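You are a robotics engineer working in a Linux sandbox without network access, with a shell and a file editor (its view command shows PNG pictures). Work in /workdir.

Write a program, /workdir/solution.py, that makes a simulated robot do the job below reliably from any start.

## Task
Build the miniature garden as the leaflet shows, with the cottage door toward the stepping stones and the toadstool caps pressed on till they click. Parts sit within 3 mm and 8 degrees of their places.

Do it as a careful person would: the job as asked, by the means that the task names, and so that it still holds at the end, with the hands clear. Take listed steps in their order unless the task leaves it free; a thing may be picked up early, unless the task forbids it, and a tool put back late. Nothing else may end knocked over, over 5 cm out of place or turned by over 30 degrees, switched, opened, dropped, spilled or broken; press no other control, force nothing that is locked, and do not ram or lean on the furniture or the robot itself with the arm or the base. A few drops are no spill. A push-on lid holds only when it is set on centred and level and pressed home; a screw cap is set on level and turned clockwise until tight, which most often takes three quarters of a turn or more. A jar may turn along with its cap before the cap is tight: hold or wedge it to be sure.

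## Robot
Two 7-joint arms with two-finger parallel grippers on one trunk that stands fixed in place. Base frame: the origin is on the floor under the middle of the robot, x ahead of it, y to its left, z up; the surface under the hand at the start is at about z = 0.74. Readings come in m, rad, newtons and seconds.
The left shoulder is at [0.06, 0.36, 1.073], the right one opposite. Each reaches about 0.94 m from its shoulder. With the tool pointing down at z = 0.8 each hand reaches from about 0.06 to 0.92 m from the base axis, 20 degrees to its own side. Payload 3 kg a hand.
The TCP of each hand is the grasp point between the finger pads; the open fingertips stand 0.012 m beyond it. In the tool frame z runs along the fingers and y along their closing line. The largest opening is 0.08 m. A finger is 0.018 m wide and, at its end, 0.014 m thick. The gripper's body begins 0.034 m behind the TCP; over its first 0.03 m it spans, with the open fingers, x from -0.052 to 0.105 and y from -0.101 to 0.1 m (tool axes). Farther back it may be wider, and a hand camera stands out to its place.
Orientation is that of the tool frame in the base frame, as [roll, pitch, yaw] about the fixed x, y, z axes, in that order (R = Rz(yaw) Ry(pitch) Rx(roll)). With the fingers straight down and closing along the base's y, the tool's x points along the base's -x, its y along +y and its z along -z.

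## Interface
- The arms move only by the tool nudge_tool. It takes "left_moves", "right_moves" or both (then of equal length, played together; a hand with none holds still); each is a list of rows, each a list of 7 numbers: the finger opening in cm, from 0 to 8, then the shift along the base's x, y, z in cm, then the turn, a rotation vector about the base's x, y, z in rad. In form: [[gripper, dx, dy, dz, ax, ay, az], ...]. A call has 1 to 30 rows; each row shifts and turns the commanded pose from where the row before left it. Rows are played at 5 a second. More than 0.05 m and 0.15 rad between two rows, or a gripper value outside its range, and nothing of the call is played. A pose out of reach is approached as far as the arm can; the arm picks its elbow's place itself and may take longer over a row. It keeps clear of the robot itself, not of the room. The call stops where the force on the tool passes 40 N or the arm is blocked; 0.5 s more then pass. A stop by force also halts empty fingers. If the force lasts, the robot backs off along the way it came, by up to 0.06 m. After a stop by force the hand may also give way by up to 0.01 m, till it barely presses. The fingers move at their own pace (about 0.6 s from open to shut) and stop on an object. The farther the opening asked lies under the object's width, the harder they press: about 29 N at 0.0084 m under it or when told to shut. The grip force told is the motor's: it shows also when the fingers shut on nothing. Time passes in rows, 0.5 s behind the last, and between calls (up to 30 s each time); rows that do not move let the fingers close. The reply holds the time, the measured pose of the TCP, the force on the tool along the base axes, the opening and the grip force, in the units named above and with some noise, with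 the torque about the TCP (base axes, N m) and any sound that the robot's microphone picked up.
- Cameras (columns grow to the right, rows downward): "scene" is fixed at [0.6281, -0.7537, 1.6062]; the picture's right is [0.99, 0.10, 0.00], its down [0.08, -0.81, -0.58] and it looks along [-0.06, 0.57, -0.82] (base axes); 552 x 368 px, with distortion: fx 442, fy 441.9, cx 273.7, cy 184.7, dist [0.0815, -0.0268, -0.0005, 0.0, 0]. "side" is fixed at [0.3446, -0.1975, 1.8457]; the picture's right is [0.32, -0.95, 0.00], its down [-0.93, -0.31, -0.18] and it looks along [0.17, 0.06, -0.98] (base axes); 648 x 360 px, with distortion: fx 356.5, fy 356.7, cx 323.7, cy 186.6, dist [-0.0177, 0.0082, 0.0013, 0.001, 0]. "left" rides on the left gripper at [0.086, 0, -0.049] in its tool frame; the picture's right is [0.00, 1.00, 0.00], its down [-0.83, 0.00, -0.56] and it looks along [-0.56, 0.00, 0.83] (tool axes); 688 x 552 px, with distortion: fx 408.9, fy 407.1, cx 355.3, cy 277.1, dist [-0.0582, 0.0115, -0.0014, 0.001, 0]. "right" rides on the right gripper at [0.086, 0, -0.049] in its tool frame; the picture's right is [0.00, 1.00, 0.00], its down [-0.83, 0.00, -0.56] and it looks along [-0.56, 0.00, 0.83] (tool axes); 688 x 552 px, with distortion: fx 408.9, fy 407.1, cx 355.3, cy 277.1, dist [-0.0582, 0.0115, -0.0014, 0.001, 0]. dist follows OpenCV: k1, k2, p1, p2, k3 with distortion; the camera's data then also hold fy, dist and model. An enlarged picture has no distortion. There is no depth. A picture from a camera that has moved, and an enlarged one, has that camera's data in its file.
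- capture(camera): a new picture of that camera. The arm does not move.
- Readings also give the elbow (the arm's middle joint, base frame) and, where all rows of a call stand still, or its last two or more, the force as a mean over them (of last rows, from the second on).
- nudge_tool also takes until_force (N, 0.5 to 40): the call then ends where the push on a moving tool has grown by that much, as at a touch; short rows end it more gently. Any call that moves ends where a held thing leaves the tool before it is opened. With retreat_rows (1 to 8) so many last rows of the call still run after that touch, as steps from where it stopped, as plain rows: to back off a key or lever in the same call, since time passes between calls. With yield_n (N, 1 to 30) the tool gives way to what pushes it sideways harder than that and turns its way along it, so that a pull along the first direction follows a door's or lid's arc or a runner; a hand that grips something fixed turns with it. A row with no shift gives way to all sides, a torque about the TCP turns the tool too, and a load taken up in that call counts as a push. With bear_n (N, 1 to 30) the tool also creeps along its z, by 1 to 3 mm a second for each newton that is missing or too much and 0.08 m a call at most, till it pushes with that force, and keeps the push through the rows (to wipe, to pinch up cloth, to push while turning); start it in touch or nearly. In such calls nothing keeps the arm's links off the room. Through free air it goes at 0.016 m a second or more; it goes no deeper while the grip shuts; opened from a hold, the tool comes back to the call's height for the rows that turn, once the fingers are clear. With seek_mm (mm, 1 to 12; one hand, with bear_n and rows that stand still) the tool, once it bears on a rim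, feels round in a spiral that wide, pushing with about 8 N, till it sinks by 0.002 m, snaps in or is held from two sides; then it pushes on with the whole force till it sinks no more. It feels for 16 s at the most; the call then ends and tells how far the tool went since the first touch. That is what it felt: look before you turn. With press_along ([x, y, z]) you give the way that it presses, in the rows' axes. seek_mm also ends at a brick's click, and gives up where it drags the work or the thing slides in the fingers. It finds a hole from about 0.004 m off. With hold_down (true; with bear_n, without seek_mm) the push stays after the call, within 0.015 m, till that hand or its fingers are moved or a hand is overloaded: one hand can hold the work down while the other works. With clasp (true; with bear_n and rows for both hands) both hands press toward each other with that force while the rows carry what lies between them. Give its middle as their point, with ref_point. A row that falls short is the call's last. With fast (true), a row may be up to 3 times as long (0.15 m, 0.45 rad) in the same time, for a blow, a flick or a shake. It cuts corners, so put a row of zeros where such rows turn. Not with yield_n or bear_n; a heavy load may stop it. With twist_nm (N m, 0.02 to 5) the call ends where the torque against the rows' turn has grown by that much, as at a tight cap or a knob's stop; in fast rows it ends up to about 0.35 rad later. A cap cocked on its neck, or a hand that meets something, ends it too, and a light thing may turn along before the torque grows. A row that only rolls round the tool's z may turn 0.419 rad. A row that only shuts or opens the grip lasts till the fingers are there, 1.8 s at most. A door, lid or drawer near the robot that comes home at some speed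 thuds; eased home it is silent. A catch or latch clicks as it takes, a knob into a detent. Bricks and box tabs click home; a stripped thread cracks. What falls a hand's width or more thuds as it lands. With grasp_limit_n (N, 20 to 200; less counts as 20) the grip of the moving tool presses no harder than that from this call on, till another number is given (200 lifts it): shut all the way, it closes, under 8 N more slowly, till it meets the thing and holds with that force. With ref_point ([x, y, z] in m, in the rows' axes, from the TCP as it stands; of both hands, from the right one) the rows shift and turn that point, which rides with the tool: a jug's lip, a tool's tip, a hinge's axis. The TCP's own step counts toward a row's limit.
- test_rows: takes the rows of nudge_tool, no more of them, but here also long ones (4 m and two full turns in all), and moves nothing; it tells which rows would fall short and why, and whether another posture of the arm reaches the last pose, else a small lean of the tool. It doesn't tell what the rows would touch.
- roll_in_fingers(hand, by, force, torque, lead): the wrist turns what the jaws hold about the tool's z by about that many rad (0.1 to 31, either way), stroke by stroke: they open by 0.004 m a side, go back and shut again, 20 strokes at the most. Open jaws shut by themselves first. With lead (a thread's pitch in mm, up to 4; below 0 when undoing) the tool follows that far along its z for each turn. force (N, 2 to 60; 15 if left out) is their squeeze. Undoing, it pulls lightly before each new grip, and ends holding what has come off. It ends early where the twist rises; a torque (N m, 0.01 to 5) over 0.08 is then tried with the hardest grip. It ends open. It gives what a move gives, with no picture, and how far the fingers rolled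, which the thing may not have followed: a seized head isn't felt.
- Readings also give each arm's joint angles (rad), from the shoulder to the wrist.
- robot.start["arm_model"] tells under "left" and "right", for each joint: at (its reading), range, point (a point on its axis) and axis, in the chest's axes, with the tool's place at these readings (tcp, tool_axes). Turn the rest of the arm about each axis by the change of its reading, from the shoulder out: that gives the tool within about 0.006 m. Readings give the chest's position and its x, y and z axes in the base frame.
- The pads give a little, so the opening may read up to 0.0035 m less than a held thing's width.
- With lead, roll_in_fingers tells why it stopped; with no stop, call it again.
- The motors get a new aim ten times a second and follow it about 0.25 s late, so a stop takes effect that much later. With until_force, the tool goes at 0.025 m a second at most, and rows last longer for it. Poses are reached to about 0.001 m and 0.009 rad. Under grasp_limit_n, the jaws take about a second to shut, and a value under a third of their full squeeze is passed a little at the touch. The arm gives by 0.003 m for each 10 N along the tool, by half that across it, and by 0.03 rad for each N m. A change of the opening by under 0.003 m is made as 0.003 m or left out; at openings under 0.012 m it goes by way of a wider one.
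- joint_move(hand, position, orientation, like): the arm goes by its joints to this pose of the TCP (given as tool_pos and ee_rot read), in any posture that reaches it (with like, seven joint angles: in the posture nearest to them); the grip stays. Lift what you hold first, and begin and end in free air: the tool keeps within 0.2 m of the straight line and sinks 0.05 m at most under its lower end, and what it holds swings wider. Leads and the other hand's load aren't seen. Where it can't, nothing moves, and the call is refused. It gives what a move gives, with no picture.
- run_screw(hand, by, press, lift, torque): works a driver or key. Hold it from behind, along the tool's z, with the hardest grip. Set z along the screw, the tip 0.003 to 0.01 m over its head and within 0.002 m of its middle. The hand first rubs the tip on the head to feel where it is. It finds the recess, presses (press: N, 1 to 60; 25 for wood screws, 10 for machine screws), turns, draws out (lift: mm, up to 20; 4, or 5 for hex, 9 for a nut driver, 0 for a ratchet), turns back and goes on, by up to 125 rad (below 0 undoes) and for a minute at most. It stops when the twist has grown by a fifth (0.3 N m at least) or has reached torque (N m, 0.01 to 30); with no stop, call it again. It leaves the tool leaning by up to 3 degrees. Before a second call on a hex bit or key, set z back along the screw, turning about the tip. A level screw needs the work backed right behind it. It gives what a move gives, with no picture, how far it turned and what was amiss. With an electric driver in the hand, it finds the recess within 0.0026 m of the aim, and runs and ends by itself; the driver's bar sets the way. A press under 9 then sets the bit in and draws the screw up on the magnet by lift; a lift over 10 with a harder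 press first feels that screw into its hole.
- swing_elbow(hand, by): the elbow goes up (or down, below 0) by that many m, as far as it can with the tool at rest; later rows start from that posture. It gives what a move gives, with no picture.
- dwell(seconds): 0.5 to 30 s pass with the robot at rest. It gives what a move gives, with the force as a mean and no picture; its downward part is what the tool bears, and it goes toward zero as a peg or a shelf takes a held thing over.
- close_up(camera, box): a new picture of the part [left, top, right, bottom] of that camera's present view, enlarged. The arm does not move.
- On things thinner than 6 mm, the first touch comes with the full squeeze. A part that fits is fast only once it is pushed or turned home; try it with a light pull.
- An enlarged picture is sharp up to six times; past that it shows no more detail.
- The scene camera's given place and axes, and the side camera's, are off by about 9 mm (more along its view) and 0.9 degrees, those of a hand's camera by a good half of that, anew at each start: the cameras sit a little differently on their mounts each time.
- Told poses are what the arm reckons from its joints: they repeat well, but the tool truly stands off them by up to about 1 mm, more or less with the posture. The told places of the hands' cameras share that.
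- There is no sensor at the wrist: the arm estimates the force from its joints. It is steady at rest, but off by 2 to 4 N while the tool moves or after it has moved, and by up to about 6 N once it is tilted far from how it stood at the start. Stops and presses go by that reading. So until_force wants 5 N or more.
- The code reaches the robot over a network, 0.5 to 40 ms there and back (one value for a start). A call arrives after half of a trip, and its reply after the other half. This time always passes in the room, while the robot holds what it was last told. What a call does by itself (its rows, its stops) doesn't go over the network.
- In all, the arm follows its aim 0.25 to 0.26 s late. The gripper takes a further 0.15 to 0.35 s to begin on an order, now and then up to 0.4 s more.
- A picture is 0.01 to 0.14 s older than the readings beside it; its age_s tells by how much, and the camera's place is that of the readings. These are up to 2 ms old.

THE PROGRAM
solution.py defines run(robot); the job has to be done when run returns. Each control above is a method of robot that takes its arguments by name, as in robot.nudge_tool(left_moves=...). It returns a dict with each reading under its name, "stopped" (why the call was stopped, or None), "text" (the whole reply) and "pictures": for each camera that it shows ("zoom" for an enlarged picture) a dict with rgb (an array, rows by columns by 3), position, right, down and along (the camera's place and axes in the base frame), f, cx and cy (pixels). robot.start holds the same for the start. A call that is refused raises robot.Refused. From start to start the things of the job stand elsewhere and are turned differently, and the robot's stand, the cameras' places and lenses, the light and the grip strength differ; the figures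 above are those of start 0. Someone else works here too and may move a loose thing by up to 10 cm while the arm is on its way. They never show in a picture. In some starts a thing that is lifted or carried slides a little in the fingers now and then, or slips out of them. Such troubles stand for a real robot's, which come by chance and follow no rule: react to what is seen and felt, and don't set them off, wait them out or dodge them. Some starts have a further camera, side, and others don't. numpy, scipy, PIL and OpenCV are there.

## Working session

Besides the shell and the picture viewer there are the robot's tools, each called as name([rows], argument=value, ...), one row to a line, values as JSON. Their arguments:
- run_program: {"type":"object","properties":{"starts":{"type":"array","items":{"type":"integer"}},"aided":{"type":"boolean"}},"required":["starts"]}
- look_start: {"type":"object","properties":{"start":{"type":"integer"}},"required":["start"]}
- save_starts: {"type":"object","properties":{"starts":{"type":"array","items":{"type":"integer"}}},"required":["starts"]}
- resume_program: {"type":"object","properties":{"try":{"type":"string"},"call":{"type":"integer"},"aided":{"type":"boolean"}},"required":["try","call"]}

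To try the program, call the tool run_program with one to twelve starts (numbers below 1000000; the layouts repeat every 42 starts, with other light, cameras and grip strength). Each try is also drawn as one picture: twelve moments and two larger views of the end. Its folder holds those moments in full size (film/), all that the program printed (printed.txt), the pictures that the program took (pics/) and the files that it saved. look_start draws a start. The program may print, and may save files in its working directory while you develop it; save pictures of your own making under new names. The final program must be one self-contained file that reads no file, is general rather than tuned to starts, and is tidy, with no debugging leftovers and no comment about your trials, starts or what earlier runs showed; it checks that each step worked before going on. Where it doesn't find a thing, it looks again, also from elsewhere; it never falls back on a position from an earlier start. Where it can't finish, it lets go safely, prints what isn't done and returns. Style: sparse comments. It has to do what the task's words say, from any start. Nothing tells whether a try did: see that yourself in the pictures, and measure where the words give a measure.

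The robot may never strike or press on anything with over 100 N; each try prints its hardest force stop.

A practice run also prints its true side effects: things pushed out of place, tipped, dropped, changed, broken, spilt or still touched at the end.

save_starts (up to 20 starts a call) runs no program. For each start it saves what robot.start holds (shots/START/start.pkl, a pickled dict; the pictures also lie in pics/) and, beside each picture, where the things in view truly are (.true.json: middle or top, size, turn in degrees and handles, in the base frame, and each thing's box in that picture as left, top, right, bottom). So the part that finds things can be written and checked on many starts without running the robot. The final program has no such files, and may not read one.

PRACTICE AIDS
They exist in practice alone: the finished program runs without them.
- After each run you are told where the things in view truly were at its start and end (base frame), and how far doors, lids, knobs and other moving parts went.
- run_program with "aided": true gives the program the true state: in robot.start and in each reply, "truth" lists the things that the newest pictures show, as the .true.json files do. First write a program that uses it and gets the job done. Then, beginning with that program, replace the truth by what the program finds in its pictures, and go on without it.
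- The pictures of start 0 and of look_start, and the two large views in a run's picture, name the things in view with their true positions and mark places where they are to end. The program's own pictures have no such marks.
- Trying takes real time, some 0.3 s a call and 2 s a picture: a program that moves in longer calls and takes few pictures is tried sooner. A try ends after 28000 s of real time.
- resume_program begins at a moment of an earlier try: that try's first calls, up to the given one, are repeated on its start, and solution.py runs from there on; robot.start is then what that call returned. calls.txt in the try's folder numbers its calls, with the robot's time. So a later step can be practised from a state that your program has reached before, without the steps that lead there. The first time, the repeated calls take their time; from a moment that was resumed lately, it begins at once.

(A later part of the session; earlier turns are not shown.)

```bash
cd /workdir; cat src/h_job.py
```

```text
# ---------------------------------------------------------------- the job

RISE = 42
# Tool places and pitches from which a hand surveys its half of the table.
OUTLOOKS = [((580, 450, 1100), 35), ((720, 430, 1080), 15), ((680, 100, 1100), 15), ((580, 130, 1100), 35)]


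class Job:
    """The work of both arms.

    measured: a part whose pose has just been taken from the place where the hand was to grasp it;
    drawn: whether the garden has been slid toward the robot, which may happen only once.
    """

    def __init__(self, robot):
        self.arms, self.world = [Arm(robot, "right"), Arm(robot, "left")], World()
        self.inspected, self.drawn, self.measured = False, False, None
        self.searches, self.redone = 0, collections.Counter()

    def other(self, arm):
        return self.arms[arm is self.arms[0]]

    # Moving and looking

    def travel(self, arm, goal, grip=None, blind=0, alone=True):
        other = self.other(arm)
        if alone and not other.parked():
            self.travel(other, other.rest, None, blind, False)
        room = self.world.room(blind=blind, extra=[] if other.parked() else [other.cloud()])
        opening = max(grip or 0, arm.opening)
        poses = next(filter(None, (room.route(arm, goal, opening, margin) for margin in (18, 12, 6))), None)
        if poses is None:
            raise Mishap(f"there is no free way for the {arm.side} arm")
        way = [arm.aim, *poses, goal]
        stopped = arm.play(way[1:], grip)
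        if stopped:
            reached = distances(way, arm.tool).argmin()
            arm.trail = way[max(reached - 4, 0):reached]
            arm.chain.balked += way[reached + 1:reached + 2]
            raise Mishap(f"the {arm.side} arm was stopped: {stopped}", arm.tool[:3, 3])
        arm.settle()
        arm.raise_elbow()
        arm.trail = [arm.aim]

    def vantage(self, arm, target, distance, yaw, pitch, blind):
        """The tool pose nearest to the wished one from which the camera looks at the target, or None."""
        choices = sorted(itertools.product(range(-120, 121, 20), range(-45, 46, 15), (0, 40, 80, 140)),
                         key=lambda c: abs(c[0] - yaw) + 1.5 * abs(c[1] - pitch) + c[2])
        bearing, room, tools = arm.bearing(target), self.world.room(blind=blind), []
        for a, b, farther in choices:
            T = pose(rot=hand_rot(bearing + rad(a), rad(b)))
            tools.append(shifted(T, target - carry(T @ LENS, (0, -0.15 * distance, distance + farther))))
        for first in range(0, len(tools), 20):
            free, gap, slack = room.judge(arm.chain, tools[first:first + 20], 80, arm.load())
            for k in np.nonzero((free > 20) & (gap > 20) & (slack > 0.05))[0]:
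                if room.route(arm, tools[first + k], 80) is not None:
                    return tools[first + k]
        return None

    def circle(self, arm, target, wishes, blind=0):
        """Brings the camera before the target, once for each wish of distance, yaw from the arm's bearing and pitch."""
        for distance, yaw, pitch in wishes:
            tool = self.vantage(arm, target, distance, yaw, pitch, blind)
            if tool is not None:
                self.travel(arm, tool, None if arm.part else 80, blind)
                yield tool

    def watch(self, arm, target, wishes, blind=0):
        return (arm.look() for _ in self.circle(arm, target, wishes, blind))

    def nearer_arm(self, place):
        """The arm to look at a place with: the one that is at work, unless the place lies far to the other side."""
        return min(self.arms, key=lambda arm: abs(place[1] - 360 * arm.sign) + 300 * arm.parked())

    def overlook(self, arm, shift=(0, 0, 0), yaw=0):
        views = []
        for place, pitch in OUTLOOKS:
            goal = pose(np.add(place, shift) * (1, arm.sign, 1), hand_rot(-arm.sign * rad(yaw), rad(pitch)))
            self.travel(arm, goal, None if arm.part else 80, 130)
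            views.append(arm.look())
        return views

    # Finding things

    def calibrate(self, arm, views):
        """Learns how the arm's camera is mounted and where the base stands."""
        world = self.world
        rough = next((T for T in (find_base(view, world.table) for view in views[::-1]) if T is not None), world.base)
        if rough is None:
            return False
        for x, distance, yaw, pitch in ((0, 300, 50, 0), (70, 200, 0, -15), (-70, 200, 0, 30), (70, 200, -100, 30),
                                        (-70, 200, -100, 0)):
            views += self.watch(arm, carry(rough, (x, 0, LAWN)), [(distance, arm.sign * yaw, pitch)], 75)
        seen = {view: T for view in views for T in [spot_base(view, world.table, rough)] if T is not None}
        if len(seen) < 3:
            return False
        base, mount, _ = calibrate(list(seen), list(seen.values()), rough, arm.mount)
        for view in views:
            view.T = view.told @ mount
        fits = {view: fit([view], lawn_edges(), base, base[:3, 3], 130, (1.5, 1.5, 1.5, 0.002, 0.002, 0.006)) for view in views}
        seen = {view: T for view, (T, share) in fits.items() if share > 0.5}
        if len(seen) < 5:
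            return False
        base, mount, share = calibrate(list(seen), list(seen.values()), base, mount)
        note("calibrated", arm.side, len(seen), base[:3, 3], deg(yaw_of(base)), mount[:3, 3], turn_of(mount) * 1000, share)
        if share < 0.6:
            return False
        offset = np.r_[0, 0, world.table - base[2, 3]]
        if world.base is not None and norm(world.base[:3, 3] - base[:3, 3]) < 5:
            offset = world.base[:3, 3] - base[:3, 3]
        world.base, arm.mount, arm.offset = shifted(base, offset), mount, arm.offset + offset
        arm.rebias(offset)
        arm.tint = Survey(views[0], world.table).tint
        for view in views:
            view.told = shifted(view.told, offset)
            view.T, view.blockers = view.told @ mount, [(fingers_shape(80, 1.0), view.told @ inv(arm.lens))]
        return True

    def survey(self):
        world, views = self.world, []
        for arm in self.arms:
            for shift, yaw in (((0, 0, 0), 0), ((-40, -60, 20), 30), ((20, 40, 20), -30)):
                own = self.overlook(arm, shift, yaw)
                world.leaflets = find_leaflets([Survey(view, world.table) for view in views + own], world.table)
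                if world.leaflets and self.calibrate(arm, own):
                    break
            else:
                raise Mishap("the garden's base or its leaflet was not found")
            views += own[:len(OUTLOOKS) + 1]
        surveys = [Survey(view, world.table) for view in views]
        world.mat = find_mat(surveys, world.table)
        world.wall = Ground.XY[world.mat][:, 0].max() + 20
        world.leaflets = [fit(views, lambda eye: outline(BOARD, eye, 4), T, T[:3, 3], 210, (1.5, 1.5, 0.3, 1e-4, 1e-4, 0.006))[0]
                          for T in find_leaflets(surveys, world.table)]
        surveys = world.study(views)
        world.take_stock(surveys, self.wanted(), False)
        world.map_clutter(surveys)
        world.surveyed = True
        note("surveyed", world.wall, [(T[:3, 3], deg(yaw_of(T))) for T in world.leaflets], len(world.parts), [len(c) for c in world.clutter], world=world)

    def wanted(self):
        """The kinds of all parts that are not in a hand."""
        kinds = [STEPS[step][0] for step in self.world.due]
        for arm in self.arms:
            if arm.part is not None:
                kinds.remove(arm.part.kind)
        return kinds

    def look_round(self, place, least=1.0):
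        """Looks afresh at what stands and lies round a place."""
        world, arm = self.world, self.nearer_arm(place)
        views = list(self.watch(arm, np.r_[place[:2], world.table], ((300, 0, 15), (280, 60, 0), (280, -60, 0)), 70))
        self.follow_base(views)
        world.take_stock(world.study(views), self.wanted(), True, least)

    def follow_base(self, views):
        """Finds the base anew, in case it has been moved; returns whether the views show enough of it."""
        world = self.world
        T = next((T for T in (find_base(view, world.table) for view in views) if T is not None), None)
        return T is not None and world.refit_base(views, (2, 2, 0.2, 1e-4, 1e-4, 0.025), T[:3, 3], T)

    def search(self, kind):
        """Looks over the whole table, from other places each time, while parts are missing; longer for this kind."""
        world = self.world
        while len(world.parts) < len(self.wanted()):
            if self.searches >= (2 if world.loose(kind) else 6):
                return
            self.searches += 1
            shift, yaw = world.rng.uniform((-40, -40, 0), (20, 40, 20)), world.rng.uniform(10, 30) * (-1) ** self.searches
            views = [view for arm in self.arms for view in self.overlook(arm, shift, yaw)]
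            self.follow_base(views)
            world.take_stock(world.study(views), self.wanted(), True)
        self.searches = 0

    def find_door(self, cottage):
        """Settles which way the cottage faces, from views that show two of its walls."""
        world, place = self.world, cottage.middle()
        arm, views = self.nearer_arm(place), []
        askew = deg(wrap(yaw_of(cottage.T) + rad(45) - arm.bearing(place), rad(90)))
        for view in self.watch(arm, place, [(200, askew + a, -15) for a in (0, -90 * np.sign(askew), 90 * np.sign(askew))]):
            views.append(view)
            surveys = world.study(views)
            score, T = examine(surveys, COTTAGE, [np.eye(4)], cottage.T[:3, 3])
            for facing in (T, T @ pose(yaw=np.pi)) if score > 1.1 else ():
                shows = door_shows(surveys[-1], facing, world.hiding(cottage))
                if shows is not None:
                    cottage.T, cottage.sure = facing if shows else facing @ pose(yaw=np.pi), True
                    return

    # Planning

    def landing(self, arm, room, tool, opening, goals, rise):
        """The cheapest of the goals for a part that has the tool at this pose in its frame, with its cost."""
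        tools = np.array([goal @ tool for goal, _ in goals])
        cost = prices(room, arm.chain, tools, opening, rise) + [extra for _, extra in goals]
        cost += 0.1 * abs(arm.chain.split(tools)[2] - arm.chain.split(tools)[0])
        return cost.min(), goals[cost.argmin()][0]

    def seating(self, arm, room, step, tool, opening):
        """The cost and the pose with which a part held so can be put in its seat."""
        kind = STEPS[step][0]
        goals = [(self.world.seat(step) @ pose(yaw=yaw), 0) for yaw in kind.turns()]
        return self.landing(arm, room, tool, opening, goals, kind.entry + 10)

    def attainable(self, step):
        """Whether there is any grasp with which a hand gets to the step's seat."""
        room = self.world.room(self.world.loose())
        grasps = {grasp.family: grasp for grasp in grasps_of(room, Part(STEPS[step][0], ALOFT))}
        return any(np.isfinite(self.seating(arm, room, step, grasp.tool, grasp.release)[0])
                   for grasp in sorted(grasps.values(), key=lambda grasp: grasp.cost) for arm in self.arms)

    def staging(self, arm, room, kind, tool, opening, attitude=np.eye(3)):
        """The cost and the pose with which a part held so can be left on the table, turned as in the garden if that can be."""
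        rest, lean = resting(kind, tool, opening, attitude)
        yaw, extra = yaw_of(self.world.base), 4 * lean / kind.tipping
        if lean > 0.55 * kind.tipping:
            yaw, extra = self.world.rng.uniform(0, 7), extra + (20 if lean < 0.9 * kind.tipping else 40)
        goals = [(pose(place, yaw=yaw + a) @ rest, extra + k / 10 + kind.keyed * abs(wrap(a + yaw_of(rest), kind.period or 1)))
                 for k, place in enumerate(self.world.clearings(kind, room)[:12:2]) for a in rad(np.arange(0, 360, 30))]
        return self.landing(arm, room, tool, opening, goals, 25) if goals else (np.inf, None)

    def righting(self, arm, room, kind, grasp, budget):
        """What it costs to bring a part held so into a pose from which it can be put in."""
        cost = self.staging(arm, room, kind, grasp.tool, grasp.release)[0]
        if min(cost, budget) < 12:
            return cost
        return min(cost, 10 + passing(room, arm.chain, self.other(arm).chain, kind, grasp.tool, grasp.release)[0])

    def choose(self, parts, onward):
        """The cheapest grasp of one of the parts, as arm, part and grasp, or None; onward prices what follows it."""
        best, least = None, np.inf
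        for part in parts:
            room = self.world.room([part])
            grasps = grasps_of(room, part)
            for arm in self.arms if grasps else ():
                tools, later = np.array([part.T @ grasp.tool for grasp in grasps]), {}
                cost = prices(room, arm.chain, tools, [g.opening for g in grasps], RISE) + [g.cost for g in grasps]
                cost += 0.1 * abs(arm.chain.split(tools)[2] - arm.chain.split(tools)[0]) + 0.3 * arm.parked() + 2 * arm.misses
                for k in np.argsort(cost):
                    grasp = grasps[k]
                    if cost[k] >= least:
                        break
                    if grasp.family not in later:
                        later[grasp.family] = onward(arm, room, grasp, least - cost[k])
                    total = cost[k] + later[grasp.family]
                    if total < least and room.route(arm, standoff(tools[k], RISE), grasp.opening) is not None:
                        best, least = (arm, part, grasp), total
        note("chosen", least, best and (best[0].side, best[1].T[:3, 3], best[2].family))
        return best

    def choose_pinch(self, part):
        """The cheapest pinch of the part that has a free way in, as arm, part and grasp, or None."""
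        room, best, least = self.world.room([part]), None, np.inf
        for arm in self.arms:
            for cost, grasp in pinches_of(room, arm.chain, part, self.world.rng)[:30]:
                tool = part.T @ grasp.tool
                for n, way in enumerate(ways_in(tool)):
                    total = cost + n / 10
                    total += way_price(room, arm.chain, part, grasp, way) if total < least else 0
                    if total < least and room.route(arm, shifted(tool, way[-1]), grasp.opening) is not None:
                        best, least, grasp.way = (arm, part, grasp), total, way
        note("pinch", least, best and (best[0].side, best[2].width, best[2].opening, best[2].cost, np.array(best[2].way[1:]).ravel()))
        return best

    # Handling

    def fetch(self, step):
        """Takes up a part for the step; returns the arm that holds it."""
        world, kind = self.world, STEPS[step][0]
        measured, self.measured = self.measured, None
        self.search(kind)
        parts = world.loose(kind)
        if not parts:
            raise Impasse(f"no {kind.name} was found")
< truncated lines 277-339 >
... 1 - grasp.width) > 2.5:
            arm.set_grip(grasp.opening)
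            raise Mishap(f"the {kind.name} was not gripped well", part.middle())
        arm.part, arm.grasp, arm.held, arm.attitude = part, grasp, inv(arm.tool) @ part.T, part.T[:3, :3]
        arm.held[1, 3] -= carry(arm.held, kind.weight if grasp.way else grasp.tool[:3, 3])[1]
        return arm

    def lift(self, arm):
        """Backs out with the part; one from far out, where a drop could take it beyond reach, is brought in early."""
        room, way = self.world.room(blind=-50), arm.trail[::-1]
        for n, start in enumerate(way):
            inward = room.inward(arm, start, arm.aim[2, 3] + 70)
            if inward is not None:
                break
        note("lift", n, inward is not None and inward[:3, 3])
        arm.glide(*way[:n + 1], step=6)
        arm.trail = []
        if inward is not None:
            arm.glide(inward, step=24)
        return arm

    def deliver(self, arm, step):
        """Puts the held part in its place; if it cannot get there as it is held, in the other hand or on the table."""
        if arm.grasp.way:
            return self.set_down(arm, arm.attitude)
        if not arm.find_load() or arm.part.kind is not STEPS[step][0]:
            return self.set_down(arm)
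        room, hold = self.world.room(leeway=1), (inv(arm.held), arm.grasp.release)
        cost, goal = self.seating(arm, room, step, *hold)
        if arm.part.sure and np.isfinite(cost):
            return self.insert(arm, step, goal)
        if self.staging(arm, room, arm.part.kind, *hold)[0] > 12:
            cost, goal, grasp = passing(room, arm.chain, self.other(arm).chain, arm.part.kind, *hold)
            if np.isfinite(cost):
                return self.hand_over(arm, goal, grasp)
        return self.set_down(arm)

    def hand_over(self, giver, meeting, grasp):
        taker, part, planned = self.other(giver), giver.part, giver.held
        note("hand over", meeting[:3, 3], grasp.family, (meeting @ inv(planned))[:3, 2], (meeting @ grasp.tool)[:3, 2])
        self.travel(giver, meeting @ inv(planned))
        if giver.find_load() and norm(giver.held[:3, 3] - planned[:3, 3]) > 4:
            raise Mishap(f"the {part.kind.name} has shifted in the hand")
        tool = giver.tool @ giver.held @ grasp.tool
        self.travel(taker, tool @ pose(-UP * 70), grasp.opening, alone=False)
        taker.enter(tool)
        taker.set_grip(0)
        note("taken", taker.opening, grasp.width, taker.force, taker.joints, giver.joints)
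        if abs(taker.opening + 1 - grasp.width) > 2.5:
            taker.set_grip(grasp.opening)
            raise Mishap(f"the {part.kind.name} was not taken over")
        giver.set_grip(giver.grasp.release)
        taker.part, taker.grasp, taker.held, taker.trail = part, grasp, inv(grasp.tool), []
        giver.part, giver.trail = None, []
        giver.glide(giver.aim @ pose(-UP * 70), step=6)

    def lower(self, arm, goal, entry, beyond):
        """Lets the held part down on the goal till it bears; returns how far it stays above it."""
        tool = goal @ inv(arm.held)
        hover = shifted(tool, UP * (entry + 2.5))
        arm.trail = [*arm.trail[:1], shifted(tool, UP * (entry + 10))]
        arm.glide(arm.trail[-1], hover, step=8)
        note("hover1", (arm.tool @ arm.held)[:3, 3] - goal[:3, 3], arm.force)
        arm.aim = shifted(arm.aim, (arm.tool @ arm.held - goal)[:3, 3] * (0.6, 0.6, 0))
        arm.line(hover)
        note("hover", (arm.tool @ arm.held)[:3, 3] - goal[:3, 3], arm.force)
        arm.bear(shifted(tool, -UP * beyond), 10)
        note("down", (arm.tool @ arm.held)[:3, 3] - goal[:3, 3], arm.force, arm.heard)
        return (arm.tool @ arm.held)[2, 3] - goal[2, 3]

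    def let_go(self, arm):
        """Opens the fingers and dips them before they rise, since a light part may cling to a pad."""
        arm.line(arm.tool, grip=0)
        arm.set_grip(arm.grasp.release)
        arm.part, arm.trail = None, [standoff(arm.aim, RISE), shifted(arm.aim, UP * 25)]
        arm.glide(shifted(arm.aim, -UP * 1.7), shifted(arm.aim, UP * 8), step=2)
        arm.glide(*arm.trail[::-1], step=6)
        arm.trail = arm.trail[:1]

    def set_down(self, arm, attitude=np.eye(3)):
        """Leaves the held part on a free place of the table, and looks how it came to stand."""
        kind, room = arm.part.kind, self.world.room()
        cost, goal = self.staging(arm, room, kind, inv(arm.held), arm.grasp.release, attitude)
        if np.isinf(cost):
            raise Mishap(f"there is no place to set the {kind.name} down")
        note("stage", cost, goal[:3, 3], deg(tilt_of(goal)))
        self.travel(arm, standoff(goal @ inv(arm.held), 25))
        self.lower(arm, goal, 24, 3 + min(room.gap([goal @ inv(arm.held)], arm.opening)[0], 20))
        self.let_go(arm)
        self.look_round(carry(goal, kind.shape.middle))

    def sight(self, arm, step, planned):
        """The goal for the held part as it shows from the standoff, turned like the planned one."""
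        world, (kind, _, on) = self.world, STEPS[step]
        if on is None:
            seen = world.refit_base([arm.look()], (0.8, 0.8, 0.3, 1e-4, 1e-4, 0.004), planned[:3, 3])
        else:
            support = world.built(on)
            seen = world.refit(support, [arm.look(support.around(4))], support.kind.play(np.eye(4), 0.7)) > 0.6
        if not seen and not self.inspected:
            raise Mishap(f"the {kind.name}'s seat is not where it was", world.base[:3, 3])
        if not arm.find_load():
            raise Mishap(f"the {kind.name} is not seen in the hand")
        goal = world.seat(step)
        yaw = yaw_of(planned) - yaw_of(goal)
        return goal @ pose(yaw=yaw - wrap(yaw, kind.period) if kind.keyed else yaw)

    def feel_in(self, arm, step, goal):
        """Lowers the held part, also a little to each side, till it bears at its seat's height; returns that seat or None."""
        kind = arm.part.kind
        for aside in ((0, 0), (0, 0), (1.5, 0), (-1.5, 0), (0, 1.5), (0, -1.5)):
            goal = self.sight(arm, step, goal)
            tool = goal @ inv(arm.held)
            moved = norm(standoff(tool, kind.entry + 10)[:3, 3] - arm.aim[:3, 3]) > 25 or norm(turn_of(tool @ inv(arm.aim))) > 0.2
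            if moved or np.isinf(prices(self.world.room(leeway=1.5), arm.chain, [tool], arm.grasp.release, kind.entry + 10)[0]):
                raise Mishap(f"the {kind.name} has shifted in the hand")
            height = self.lower(arm, shifted(goal, (*aside, 0)), kind.entry, 5)
            if -3.2 < height < (3 if kind is CAP else 1.9):
                return goal
            arm.glide(*arm.trail[::-1], step=6)
            if height < 0:
                break
        return None

    def insert(self, arm, step, goal):
        part, kind = arm.part, arm.part.kind
        self.travel(arm, standoff(goal @ inv(arm.held), kind.entry + 10))
        seat = self.feel_in(arm, step, goal)
        if seat is None:
            arm.misses += 1
            self.set_down(arm)
            raise Mishap(f"the {kind.name} does not go in", goal[:3, 3])
        if kind is CAP:
            arm.press(seat @ inv(arm.held), 26)
        part.T, part.step = seat, step
        self.world.parts.append(part)
        self.let_go(arm)
        if kind is CAP and self.clicked():
            part = self.world.join(step)
        self.verify(part, [arm.look(part.around(6))])

    def clicked(self):
        """Whether a click has been heard since this was last asked."""
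        heard = self.arms[0].heard + self.arms[1].heard
        self.arms[0].heard = self.arms[1].heard = ""
        return "snap" in heard

    def press_home(self, cap):
        """Presses on a cap with the shut fingers till it clicks; if it does not, it is to be set on anew."""
        crown = carry(cap.T, UP * CAP.shape.high[2])
        arm, tools = self.nearer_arm(crown), [pose(crown + UP * 12, hand_rot(yaw)) for yaw in rad(np.arange(0, 360, 15))]
        cost = prices(self.world.room([cap]), arm.chain, tools, 0, 10) + [0.1 * norm(turn_of(T @ inv(arm.aim))) for T in tools]
        if np.isfinite(cost.min()) and "snap" not in arm.heard:
            tool = tools[cost.argmin()]
            self.travel(arm, standoff(tool, 0), 0)
            arm.glide(shifted(tool, UP * 4))
            arm.bear(shifted(tool, -UP * 4), 10)
            arm.press(tool, 30)
            arm.glide(arm.trail[0], step=6)
        if not self.clicked():
            cap.step = None
            raise Mishap("the toadstool cap did not click", crown)
        self.world.join(cap.step)

    # Checking

    def close_views(self, parts, place, wishes):
        """For each of the built parts, enlarged views from several sides; also returns whether the base showed."""
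        world, arm = self.world, self.nearer_arm(place)
        sides = [[arm.look(), *(arm.look(part.around(10)) for part in parts)] for _ in self.circle(arm, place, wishes)]
        wide = [side[0] for side in sides]
        seen = self.follow_base(wide) or world.refit_base(wide, (1, 1, 0.3, 1e-4, 1e-4, 0.005), place)
        for side in sides:
            world.align(side, place)
        return [[side[k + 1] for side in sides] for k in range(len(parts))], seen

    def verify(self, part, views):
        """Counts a built part as loose again if these views and closer ones show it askew, or if it is not there."""
        world, put, spin = self.world, part.T, 1 if part.kind.period else 0.001
        if world.refit(part, views, (0.8, 0.8, 0.5, 0.015, 0.015, 0.03 * spin)) > 0.7 and world.in_place(part):
            return
        part.T = put
        (views,), _ = self.close_views([part], part.middle(), ((170, 50, 0), (170, -50, 0)))
        put, fits = part.T, []
        for lean in [(0, 0, 0), *ring(0.2, 0, 6), *ring(0.38, 0, 12)]:
            for spread in ((1.5, 1.5, 3, 0.02, 0.02, 0.03 * spin), (1, 1, 1, 0.07, 0.07, 0.15 * spin)):
                part.T = twisted(put, np.r_[0, 0, 0, lean], put[:3, 3] + UP * 4)
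                fits.append((world.refit(part, views, spread) - 0.05 * any(lean), part.T))
            if max(share for share, _ in fits) > 0.72:
                break
        share, part.T = max(fits, key=lambda result: result[0])
        if share <= 0.62:
            part.T = put
            self.look_for(part, world.hue_share(part, views, put) > 0.4)
        elif not world.in_place(part):
            print(f"The {part.kind.name} does not sit well.")
            self.redone[part.step] += 1
            if self.redone[part.step] <= 3:
                part.step = None

    def look_for(self, part, likely):
        """Looks round for a built part that did not show clearly; if it is likely there and turns up nowhere else, it stays."""
        world, loose = self.world, self.world.loose(part.kind)
        world.parts.remove(part)
        self.look_round(part.middle(), 1.25 if likely else 1.0)
        found = next((p for p in world.loose(part.kind) if p not in loose), None)
        if found is not None:
            world.parts.remove(found)
            part.T = found.T
        if found is not None or likely:
            world.parts.append(part)
        if part not in world.parts or not world.in_place(part):
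            print(f"The {part.kind.name} has left its place.")
            part.step, part.sure = None, part.kind is not COTTAGE

    def inspect(self):
        """Looks the garden over from three sides and checks each part that carries no other."""
        parts, middle = self.world.topmost(), carry(self.world.base, UP * 40)
        views, self.inspected = self.close_views(parts, middle, ((250, 0, 0), (250, 90, 0), (250, -90, 0)))
        for part, own in zip(parts, views):
            self.verify(part, own)

    # The whole job

    def withdraw(self):
        """Brings the hands into free air; returns the place where one has lost its part, or None."""
        lost = None
        for arm in self.arms:
            if arm.part is not None:
                arm.set_grip(0)
                if arm.opening < 1.5:
                    arm.part, lost = None, arm.tool[:3, 3]
            if arm.trail and norm(arm.aim[:3, 3] - arm.trail[0][:3, 3]) > 10:
                arm.line(*arm.trail[::-1], step=6)
            arm.trail = arm.trail[:1]
        return lost

    def recover(self, mishap):
        """Gets clear and looks afresh where something went wrong."""
        lost = self.withdraw()
        where = mishap.where if lost is None else lost
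        if where is not None and self.world.surveyed:
            self.look_round(where)
            if self.world.over_base(where, 0 if lost is None else 120):
                self.inspect()

    def assemble(self):
        """Works on the first open step until an inspection finds none."""
        world, attempts, mishap = self.world, collections.Counter(), None
        while max(attempts.values(), default=0) < 16:
            try:
                attempts[tuple(world.undone())] += 1
                if mishap is not None:
                    mishap, last = None, mishap
                    self.recover(last)
                if not world.surveyed:
                    self.survey()
                if not world.undone():
                    self.inspect()
                if not world.undone():
                    return
                step = world.undone()[0]
                note("STEP", step, STEPS[step][0].name)
                if world.built(step):
                    self.press_home(world.built(step))
                else:
                    self.deliver(next((arm for arm in self.arms if arm.part), None) or self.fetch(step), step)
                self.inspected = False
            except Mishap as error:
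                print(f"Trying again: {error}.")
                note("MISHAP", error)
                mishap = error
        raise Impasse("too many attempts have failed")

    def leave(self):
        """Sets down whatever is still held, and takes the hands away."""
        self.withdraw()
        for arm in self.arms:
            with contextlib.suppress(Mishap):
                if arm.part is not None:
                    self.set_down(arm)
            if arm.part is not None:
                arm.line(shifted(arm.aim, UP * (self.world.table - arm.aim[2, 3])), step=5, until_force=8)
                with contextlib.suppress(Mishap):
                    self.let_go(arm)
        for arm in self.arms:
            with contextlib.suppress(Mishap):
                self.travel(arm, arm.rest, None, 0 if self.world.parts else 130, False)

    def build(self):
        try:
            self.assemble()
        except Impasse as error:
            print(f"Stopped: {error}.")
        self.leave()
        world = self.world
        names = [STEPS[s][0].name for s in world.due if s in world.undone() or not world.in_place(world.built(s))]
        print("Not done: " + ", ".join(names) if names else "The garden is built.")


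def run(robot):
    Job(robot).build()
```

```bash
cd /workdir; sed -n 270,345p src/h_job.py; cat src/b_kit.py
```

```text
        """Takes up a part for the step; returns the arm that holds it."""
        world, kind = self.world, STEPS[step][0]
        measured, self.measured = self.measured, None
        self.search(kind)
        parts = world.loose(kind)
        if not parts:
            raise Impasse(f"no {kind.name} was found")
        parts = [p for p in parts if norm(p.middle() - world.seat(step)[:3, 3]) < 2 * kind.span + 30] or parts
        if not parts[0].sure and tilt_of(parts[0].T) < LEANING:
            self.find_door(parts[0])
        plan = self.choose([p for p in parts if p.sure],
                           lambda arm, room, grasp, _: self.seating(arm, room, step, grasp.tool, grasp.release)[0])
        if plan is None:
            if not self.drawn and not self.attainable(step):
                self.draw_garden()
            for part in parts:
                if part is not measured:
                    self.look_closely(part)
            plan = self.choose(parts, lambda arm, room, grasp, budget: self.righting(arm, room, kind, grasp, budget))
        plan = plan or next(filter(None, map(self.choose_pinch, parts)), None)
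        if plan is None:
            raise Mishap(f"the {kind.name} cannot be grasped")
        return self.lift(self.take_hold(*plan))

    def draw_garden(self):
        """Slides the garden a little toward the robot, holding it by the footbridge in its slot."""
        world = self.world
        plan = self.choose([part for part in world.topmost() if part.kind is BRIDGE], lambda *_: 0)
        if plan is not None:
            arm = self.take_hold(*plan)
            self.drawn, before = True, arm.tool
            arm.line(shifted(arm.aim, (-47, 0, 0)), step=3, until_force=20)
            note("drawn", arm.tool[:3, 3] - before[:3, 3], arm.force)
            world.parts.append(arm.part)
            world.move_base(shifted(world.base, (arm.tool - before)[:3, 3] * (1, 1, 0)))
            self.let_go(arm)
            raise Mishap("the garden had to be drawn nearer", world.base[:3, 3])

    def confirm(self, part, views):
        world = self.world
        if world.refit(part, views, part.kind.play(part.T, 2.5)) < (0.6 if world.was_refuted(part) < 2 else 0.45):
            world.parts.remove(part)
            world.refuted.append(part)
            raise Mishap(f"the {part.kind.name} is not where it was", part.middle())

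    def look_closely(self, part):
        arm = min(self.arms, key=lambda arm: norm(part.middle() - arm.chain.shoulder))
        self.confirm(part, [arm.look(part.around(15)) for _ in self.circle(arm, part.middle(), ((170, 0, 0), (170, 60, 0)))])

    def take_hold(self, arm, part, grasp):
        world, kind, tool = self.world, part.kind, part.T @ grasp.tool
        up = part.T[:3, 2] if tilt_of(part.T) < LEANING else UP
        way = grasp.way or [up * 28, standoff(tool, RISE)[:3, 3] - tool[:3, 3]]
        self.travel(arm, shifted(tool, way[-1]), grasp.opening if grasp.way else max(grasp.opening, 40))
        if grasp.way:
            arm.enter(shifted(tool, way[1]))
        planned = part.T
        self.confirm(part, [arm.look(part.around(10))])
        tool = shifted(tool, carry(part.T @ inv(planned), tool[:3, 3]) - tool[:3, 3]) if grasp.way else part.T @ grasp.tool
        room = world.room([part], leeway=1)
        tool = shifted(tool, UP * max(0, 1.5 - room.gap([tool], grasp.opening)[0]))
        if np.isinf(tightness(*room.judge(arm.chain, [tool, shifted(tool, way[0])], grasp.opening))).any():
            self.measured = part
            raise Mishap(f"the {kind.name} needs another grasp")
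        arm.enter(shifted(tool, way[0]), grasp.opening)
        arm.glide(tool, step=4, until_force=8)
        arm.set_grip(0)
        note("grip", arm.opening, grasp.width, arm.force, arm.tool[:3, 3] - tool[:3, 3])
        world.parts.remove(part)
        if arm.opening < 1.5 if grasp.way else abs(arm.opening + 1 - grasp.width) > 2.5:
            arm.set_grip(grasp.opening)
            raise Mishap(f"the {kind.name} was not gripped well", part.middle())
        arm.part, arm.grasp, arm.held, arm.attitude = part, grasp, inv(arm.tool) @ part.T, part.T[:3, :3]
        arm.held[1, 3] -= carry(arm.held, kind.weight if grasp.way else grasp.tool[:3, 3])[1]
        return arm



# ---------------------------------------------------------------- the kit

LAWN, FLOOR = 17.0, 10.0
HOLES = [(-94, 45), (-92, -15), (58, 22), (104, -20)]
SLOTS = [(-20, 40, 49, 41), (35, -40, 67, 27), (-88, -66, 57, 13), (92, 66, 57, 13)]
STONES = [(-20, 8), (-26, -8), (-22, -24), (-12, -39)]
BUSHES = [(22, 68, 12), (-41, -69, 12), (108, -64, 15)]


def scalloped(profile, material):
    rings = [(ring(out, z, 12), ring(dent, z, 12, np.pi / 12), z) for out, dent, z in profile]
    return [Solid([p for out, dent, z in rings for p in (out[k], dent[k], dent[k - 1], (0, 0, z))], material)
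            for k in range(12)]


def cottage_solids():
    arch = [(-10 + 7 * np.cos(a), 31.3 + 4.5 * np.sin(a)) for a in np.linspace(0, np.pi, 7)]
    solids = [box(pm(24), pm(20), (1, 12), "grey"), box(pm(23), pm(19), (0, 1), "grey"),
              prism([(-17, 12), (-3, 12)] + arch, (-20.6, -20), 1, "door"),
              box(pm(6, 11), (-20.5, -20), (26, 38.5), "yellow")]
    for s in (-1, 1):
        solids += [box(pm(23.95), (s * 19.95, s * 16.4), (12, 51.7), "cream"),
                   box((s * 23.95, s * 20.4), pm(19.95), (12, 51.7), "cream"),
                   box((s * 24, s * 24.5), pm(6), (26, 38.5), "yellow")]
    return solids


def roof_solids():
    gable = [(-25, 7.1), (25, 7.1), (-25, 11), (25, 11), (0, 30.9)]
    solids = [box(pm(20), pm(16), (0, 7.1), "tile")]
    for s in (-1, 1):
        solids += [prism(gable, (s * 5.75, s * 26.95), 0, "tile"),
                   prism([(s * 25, 7.1), (s * 25, 11), (s * 5.75, 7.1), (s * 5.75, 26.3)], pm(5.75), 0, "tile")]
    return solids


def bridge_solids():
    def rail(x):
        return 33.5 - 6.5 * (x / 27) ** 2

    def deck(x):
        return 20.4 - 9.4 * (x / 33) ** 2

    planks, rails = np.linspace(-33, 33, 10), np.linspace(-28.3, 28.3, 7)
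    solids = [box(pm(33), pm(13), (1, 7.5), "blue"), box(pm(32), pm(12), (0, 1), "blue")]
    solids += [prism([(x, deck(x) - d) for x in ends for d in (0, 2.6)], pm(13), 1, "plank")
               for ends in zip(planks, planks[1:])]
    for y in pm(11.5):
        solids += [box(pm(1.45, x), pm(1.45, y), (deck(x) - 1, rail(x)), "rail") for x in (-26, -9, 9, 26)]
        solids += [Solid([(x, y + u, rail(x) + v) for x in ends for u, v, _ in ring(1.55, 0, 10)], "rail")
                   for ends in zip(rails, rails[1:])]
    return solids


def fence_solids():
    solids = [box(pm(28), pm(6), (1, 7.5), "grass"), box(pm(27), pm(5), (0, 1), "grass")]
    solids += [prism([(x - 3, 7.5), (x + 3, 7.5), (x - 3, 33.5), (x + 3, 33.5), (x, 37.4)], pm(1.9), 1, "white")
               for x in (np.arange(6) - 2.5) * 9.6]
    return solids + [box(pm(24), pm(0.9), pm(1.5, z), "white") for z in (15, 28)]


class Kind:
    """A kind of part.

    period: the turn after which it looks the same (0: round); keyed: whether its turn matters in the garden.
    entry: how far it sinks from first touch to its seat.
    grips: (directions of the closing line in degrees, width, height of the pads, least height of the fingertips,
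    shifts across, penalty).
    """

    def __init__(self, name, solids, period, keyed, entry, grips):
        self.name, self.shape, self.keyed, self.entry, self.grips = name, Shape(solids), keyed, entry, grips
        self.period = rad(period)
        self.cloud = skin(self.shape, 4.0)
        self.span = norm(self.shape.points[:, :2], axis=1).max()
        cells = np.mgrid[tuple(slice(a + 0.7, b, 1.5) for a, b in zip(self.shape.low, self.shape.high))].reshape(3, -1).T
        self.weight = cells[self.shape.distance(cells) < 0].mean(0)
        self.tipping = np.arctan2(self.shape.points[self.shape.points[:, 2] < 0.1, 1].max(), self.weight[2])

    def edges(self, eye):
        return outline(self.shape, eye, 0.8)

    def bounds(self, margin):
        return np.c_[self.shape.low - margin, self.shape.high + margin]

    def play(self, T, slack):
        """How far a loose part at T may be off in each of its six freedoms, if it is slack mm off along the table."""
        swing = min(slack / self.span, 0.15)
        if tilt_of(T) < 0.01:
            return slack, slack, 0.3, 1e-4, 1e-4, swing if self.period else 1e-4
        return slack, slack, 0.7, 0.03, 0.03, swing

    def turns(self):
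        """The turns about its axis with which it may be set in."""
        return np.arange(0, 6.28, self.period if self.keyed else rad(10))

    def rests(self):
        """The poses other than upright in which it can lie on a level floor, its middle over the origin."""
        planes, found = Solid(self.shape.points, "").planes, {}
        for plane in sorted(planes, key=lambda p: -p[:3] @ self.weight - p[3]):
            foot = self.weight - plane[:3] * (plane[:3] @ self.weight + plane[3])
            side = np.arctan2(plane[1], plane[0]) % self.period if self.keyed and abs(plane[2]) < 0.95 else 0
            key = round(np.arccos(-plane[2]) / 0.5), round(side / 0.8) % max(round(self.period / 0.8), 1)
            if key[0] and key not in found and (planes[:, :3] @ foot + planes[:, 3]).max() < 0.05:
                R = Rotation.align_vectors([-UP], [plane[:3]])[0].as_matrix()
                found[key] = pose((*(-R @ self.shape.middle)[:2], -plane[3]), R)
        return list(found.values())


def skin(shape, spacing):
    """Points spread over the convex hull of a shape."""
    points = [shape.points[ConvexHull(shape.points).vertices]]
    for a, b, c in shape.points[ConvexHull(shape.points).simplices]:
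        n = int(max(norm(b - a), norm(c - a), norm(c - b)) / spacing * 2) + 1
        u, v = np.nonzero(np.add.outer(np.arange(n + 1), np.arange(n + 1)) <= n)
        points.append(a + np.outer(u, b - a) / n + np.outer(v, c - a) / n)
    points = np.vstack(points)
    return points[np.unique((points / spacing).round(), axis=0, return_index=True)[1]]


ANY, SQUARE, ACROSS, ALONG = range(0, 360, 10), range(0, 360, 90), (90, 270), (0, 180)
TRUNK = Kind("fir trunk", [lathe([(7, 0), (8, 1), (8, 8), (7.5, 30)], "bark"),
                           lathe([(4, 30), (4, 66), (2.5, 68)], "bark")],
             0, False, 7.5, [(ANY, 8, 41, 32, (0,), 0)])
COTTAGE = Kind("cottage", cottage_solids(), 360, True, 7.5,
               [(ACROSS, 40, 30, 9, (0,), 0), (ALONG, 48, 30, 9, (0,), 0.3),
                (ACROSS, 40, 41, 9, (0,), 1.5), (ALONG, 48, 43, 9, (0,), 1.5)])
TIER = Kind("lower fir tier", scalloped([(26.9, 25.1, 0), (26.9, 25.1, 8.8), (12, 12, 23.8)], "darkfir")
            + [lathe([(4.5, 23), (4.5, 23.82)], "black")],
            30, False, 38, [(range(15, 360, 30), 52, 10.5, 2, (0,), 0)])
ROOF = Kind("cottage roof", roof_solids(), 180, True, 7,
            [(ALONG, 54, 13, 3, (0,), 0), (ALONG, 54, 19, 3, (0,), 1.5), (ACROSS, 50, 11.5, 3, (0,), 3)])
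TOP = Kind("fir top", scalloped([(19.65, 18.5, 0), (19.65, 18.6, 8.3), (10.4, 10.2, 20)], "fir")
           + [lathe([(10.4, 20), (0.1, 41.8)], "fir", 24)],
           30, False, 14, [(range(15, 360, 30), 38, 10.5, 2, (0,), 0)])
CHIMNEY = Kind("chimney", [square([(8.6, 0), (10.6, 1), (10.6, 29.1)], "grey"),
                           square([(14, 29.1), (14, 37.7)], "stone"), lathe([(3.8, 37), (3.8, 37.8)], "black")],
               90, True, 16, [(SQUARE, 14, 28, 19, (0,), 0)])
LAMP = Kind("lamp post", [lathe([(7, 0), (8, 1), (8, 9), (3, 14)], "black"), lathe([(3, 14), (3, 44.5)], "black"),
                          square([(12.6, 44.5), (12.6, 58)], "yellow"), square([(14.9, 58), (2.8, 66)], "black")],
            90, True, 7.5, [(SQUARE, 13, 46, 30, (0,), 0)])
BRIDGE = Kind("footbridge", bridge_solids(), 180, True, 7.5,
              [(ACROSS, 26, 21, 10, (0,), 0), (ACROSS, 26, 26.5, 10, (0,), 1),
               (ALONG, 56, 22, 15, (-11.5, 11.5), 6), (ALONG, 66, 9, 0, (0,), 10)])
FENCE = Kind("picket fence", fence_solids(), 180, True, 7.5,
             [(ACROSS, 4, 19, 10, (0, -19, 19), 0), (ACROSS, 4, 26, 10, (0, -19, 19), 1.5),
              (ALONG, 54, 20, 10, (0,), 3), (ALONG, 54, 25, 10, (0,), 5), (ALONG, 56, 8, -0.5, (0,), 10)])
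STEM = Kind("toadstool stem", [lathe([(7, 0), (8, 1), (8, 9)], "cream"), lathe([(8, 9), (8.5, 14.3), (6, 28)], "cream"),
                               lathe([(3, 28), (3, 33), (1.8, 34.8)], "cream")],
            0, False, 7.5, [(ANY, 17, 18.5, 9.5, (0,), 0), (ANY, 16, 2, -12, (0,), 5)])
CAP = Kind("toadstool cap", [lathe([(16, 0), (16, 8.8), (14.2, 12), (11.1, 15.3), (6, 17.6), (0.5, 18.5)], "red")],
           0, False, 7, [(ANY, 32, 10.5, 2, (0,), 0)])

TOADSTOOL = Kind("toadstool", STEM.shape.solids[:2] + [Solid(CAP.shape.points + UP * 28, "red")],
                 0, False, 7.5, [(ANY, 32, 38.5, 30, (0,), 0)])

# The leaflet's order: kind, seat in the base's frame, and the earlier step that it rests on.
# The last two steps take the place of a stem's and a cap's once these have clicked together.
STEPS = [(TRUNK, (-94, 45, FLOOR), None), (COTTAGE, (-20, 40, FLOOR), None),
         (TIER, (-94, 45, 40), 0), (ROOF, (-20, 40, 55), 1),
         (TOP, (-94, 45, 64), 0), (CHIMNEY, (-20, 40, 70), 3),
         (BRIDGE, (35, -40, FLOOR), None), (LAMP, (104, -20, FLOOR), None),
         (FENCE, (-88, -66, FLOOR), None), (FENCE, (92, 66, FLOOR), None),
         (STEM, (-92, -15, FLOOR), None), (STEM, (58, 22, FLOOR), None),
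         (CAP, (-92, -15, 38), 10), (CAP, (58, 22, 38), 11),
         (TOADSTOOL, (-92, -15, FLOOR), None), (TOADSTOOL, (58, 22, FLOOR), None)]

SLAB = Shape([box(pm(130), pm(85), (0, LAWN), "grass")])
SHRUBS = Shape([Solid(np.vstack([ring(r + 1, LAWN, 10), ring(r, LAWN + 7, 10), ring(r / 2, LAWN + 11, 10)]) + (x, y, 0),
                      "grass") for x, y, r in BUSHES])
BASE_CLOUD = np.vstack([ring(r * k, LAWN + h, 10) + (x, y, 0) for x, y, r in BUSHES for k, h in ((1, 1), (0.5, 6))])

# The leaflet's frame: on the table under the middle of its front edge, x pointing behind it.
BOARD = Shape([prism([(0, 5), (4, 2.5), (148.5, 262.2), (152.5, 259.7)], pm(210), 1, "white")])
STAND = Shape([box((2, 200), pm(210), (0, 4), "white"), prism([(4, 4), (200, 4), (120, 205)], pm(8), 1, "white")])
LEAFLET_CLOUD = np.vstack([skin(Shape([s]), 8.0) for s in BOARD.solids + STAND.solids])
```

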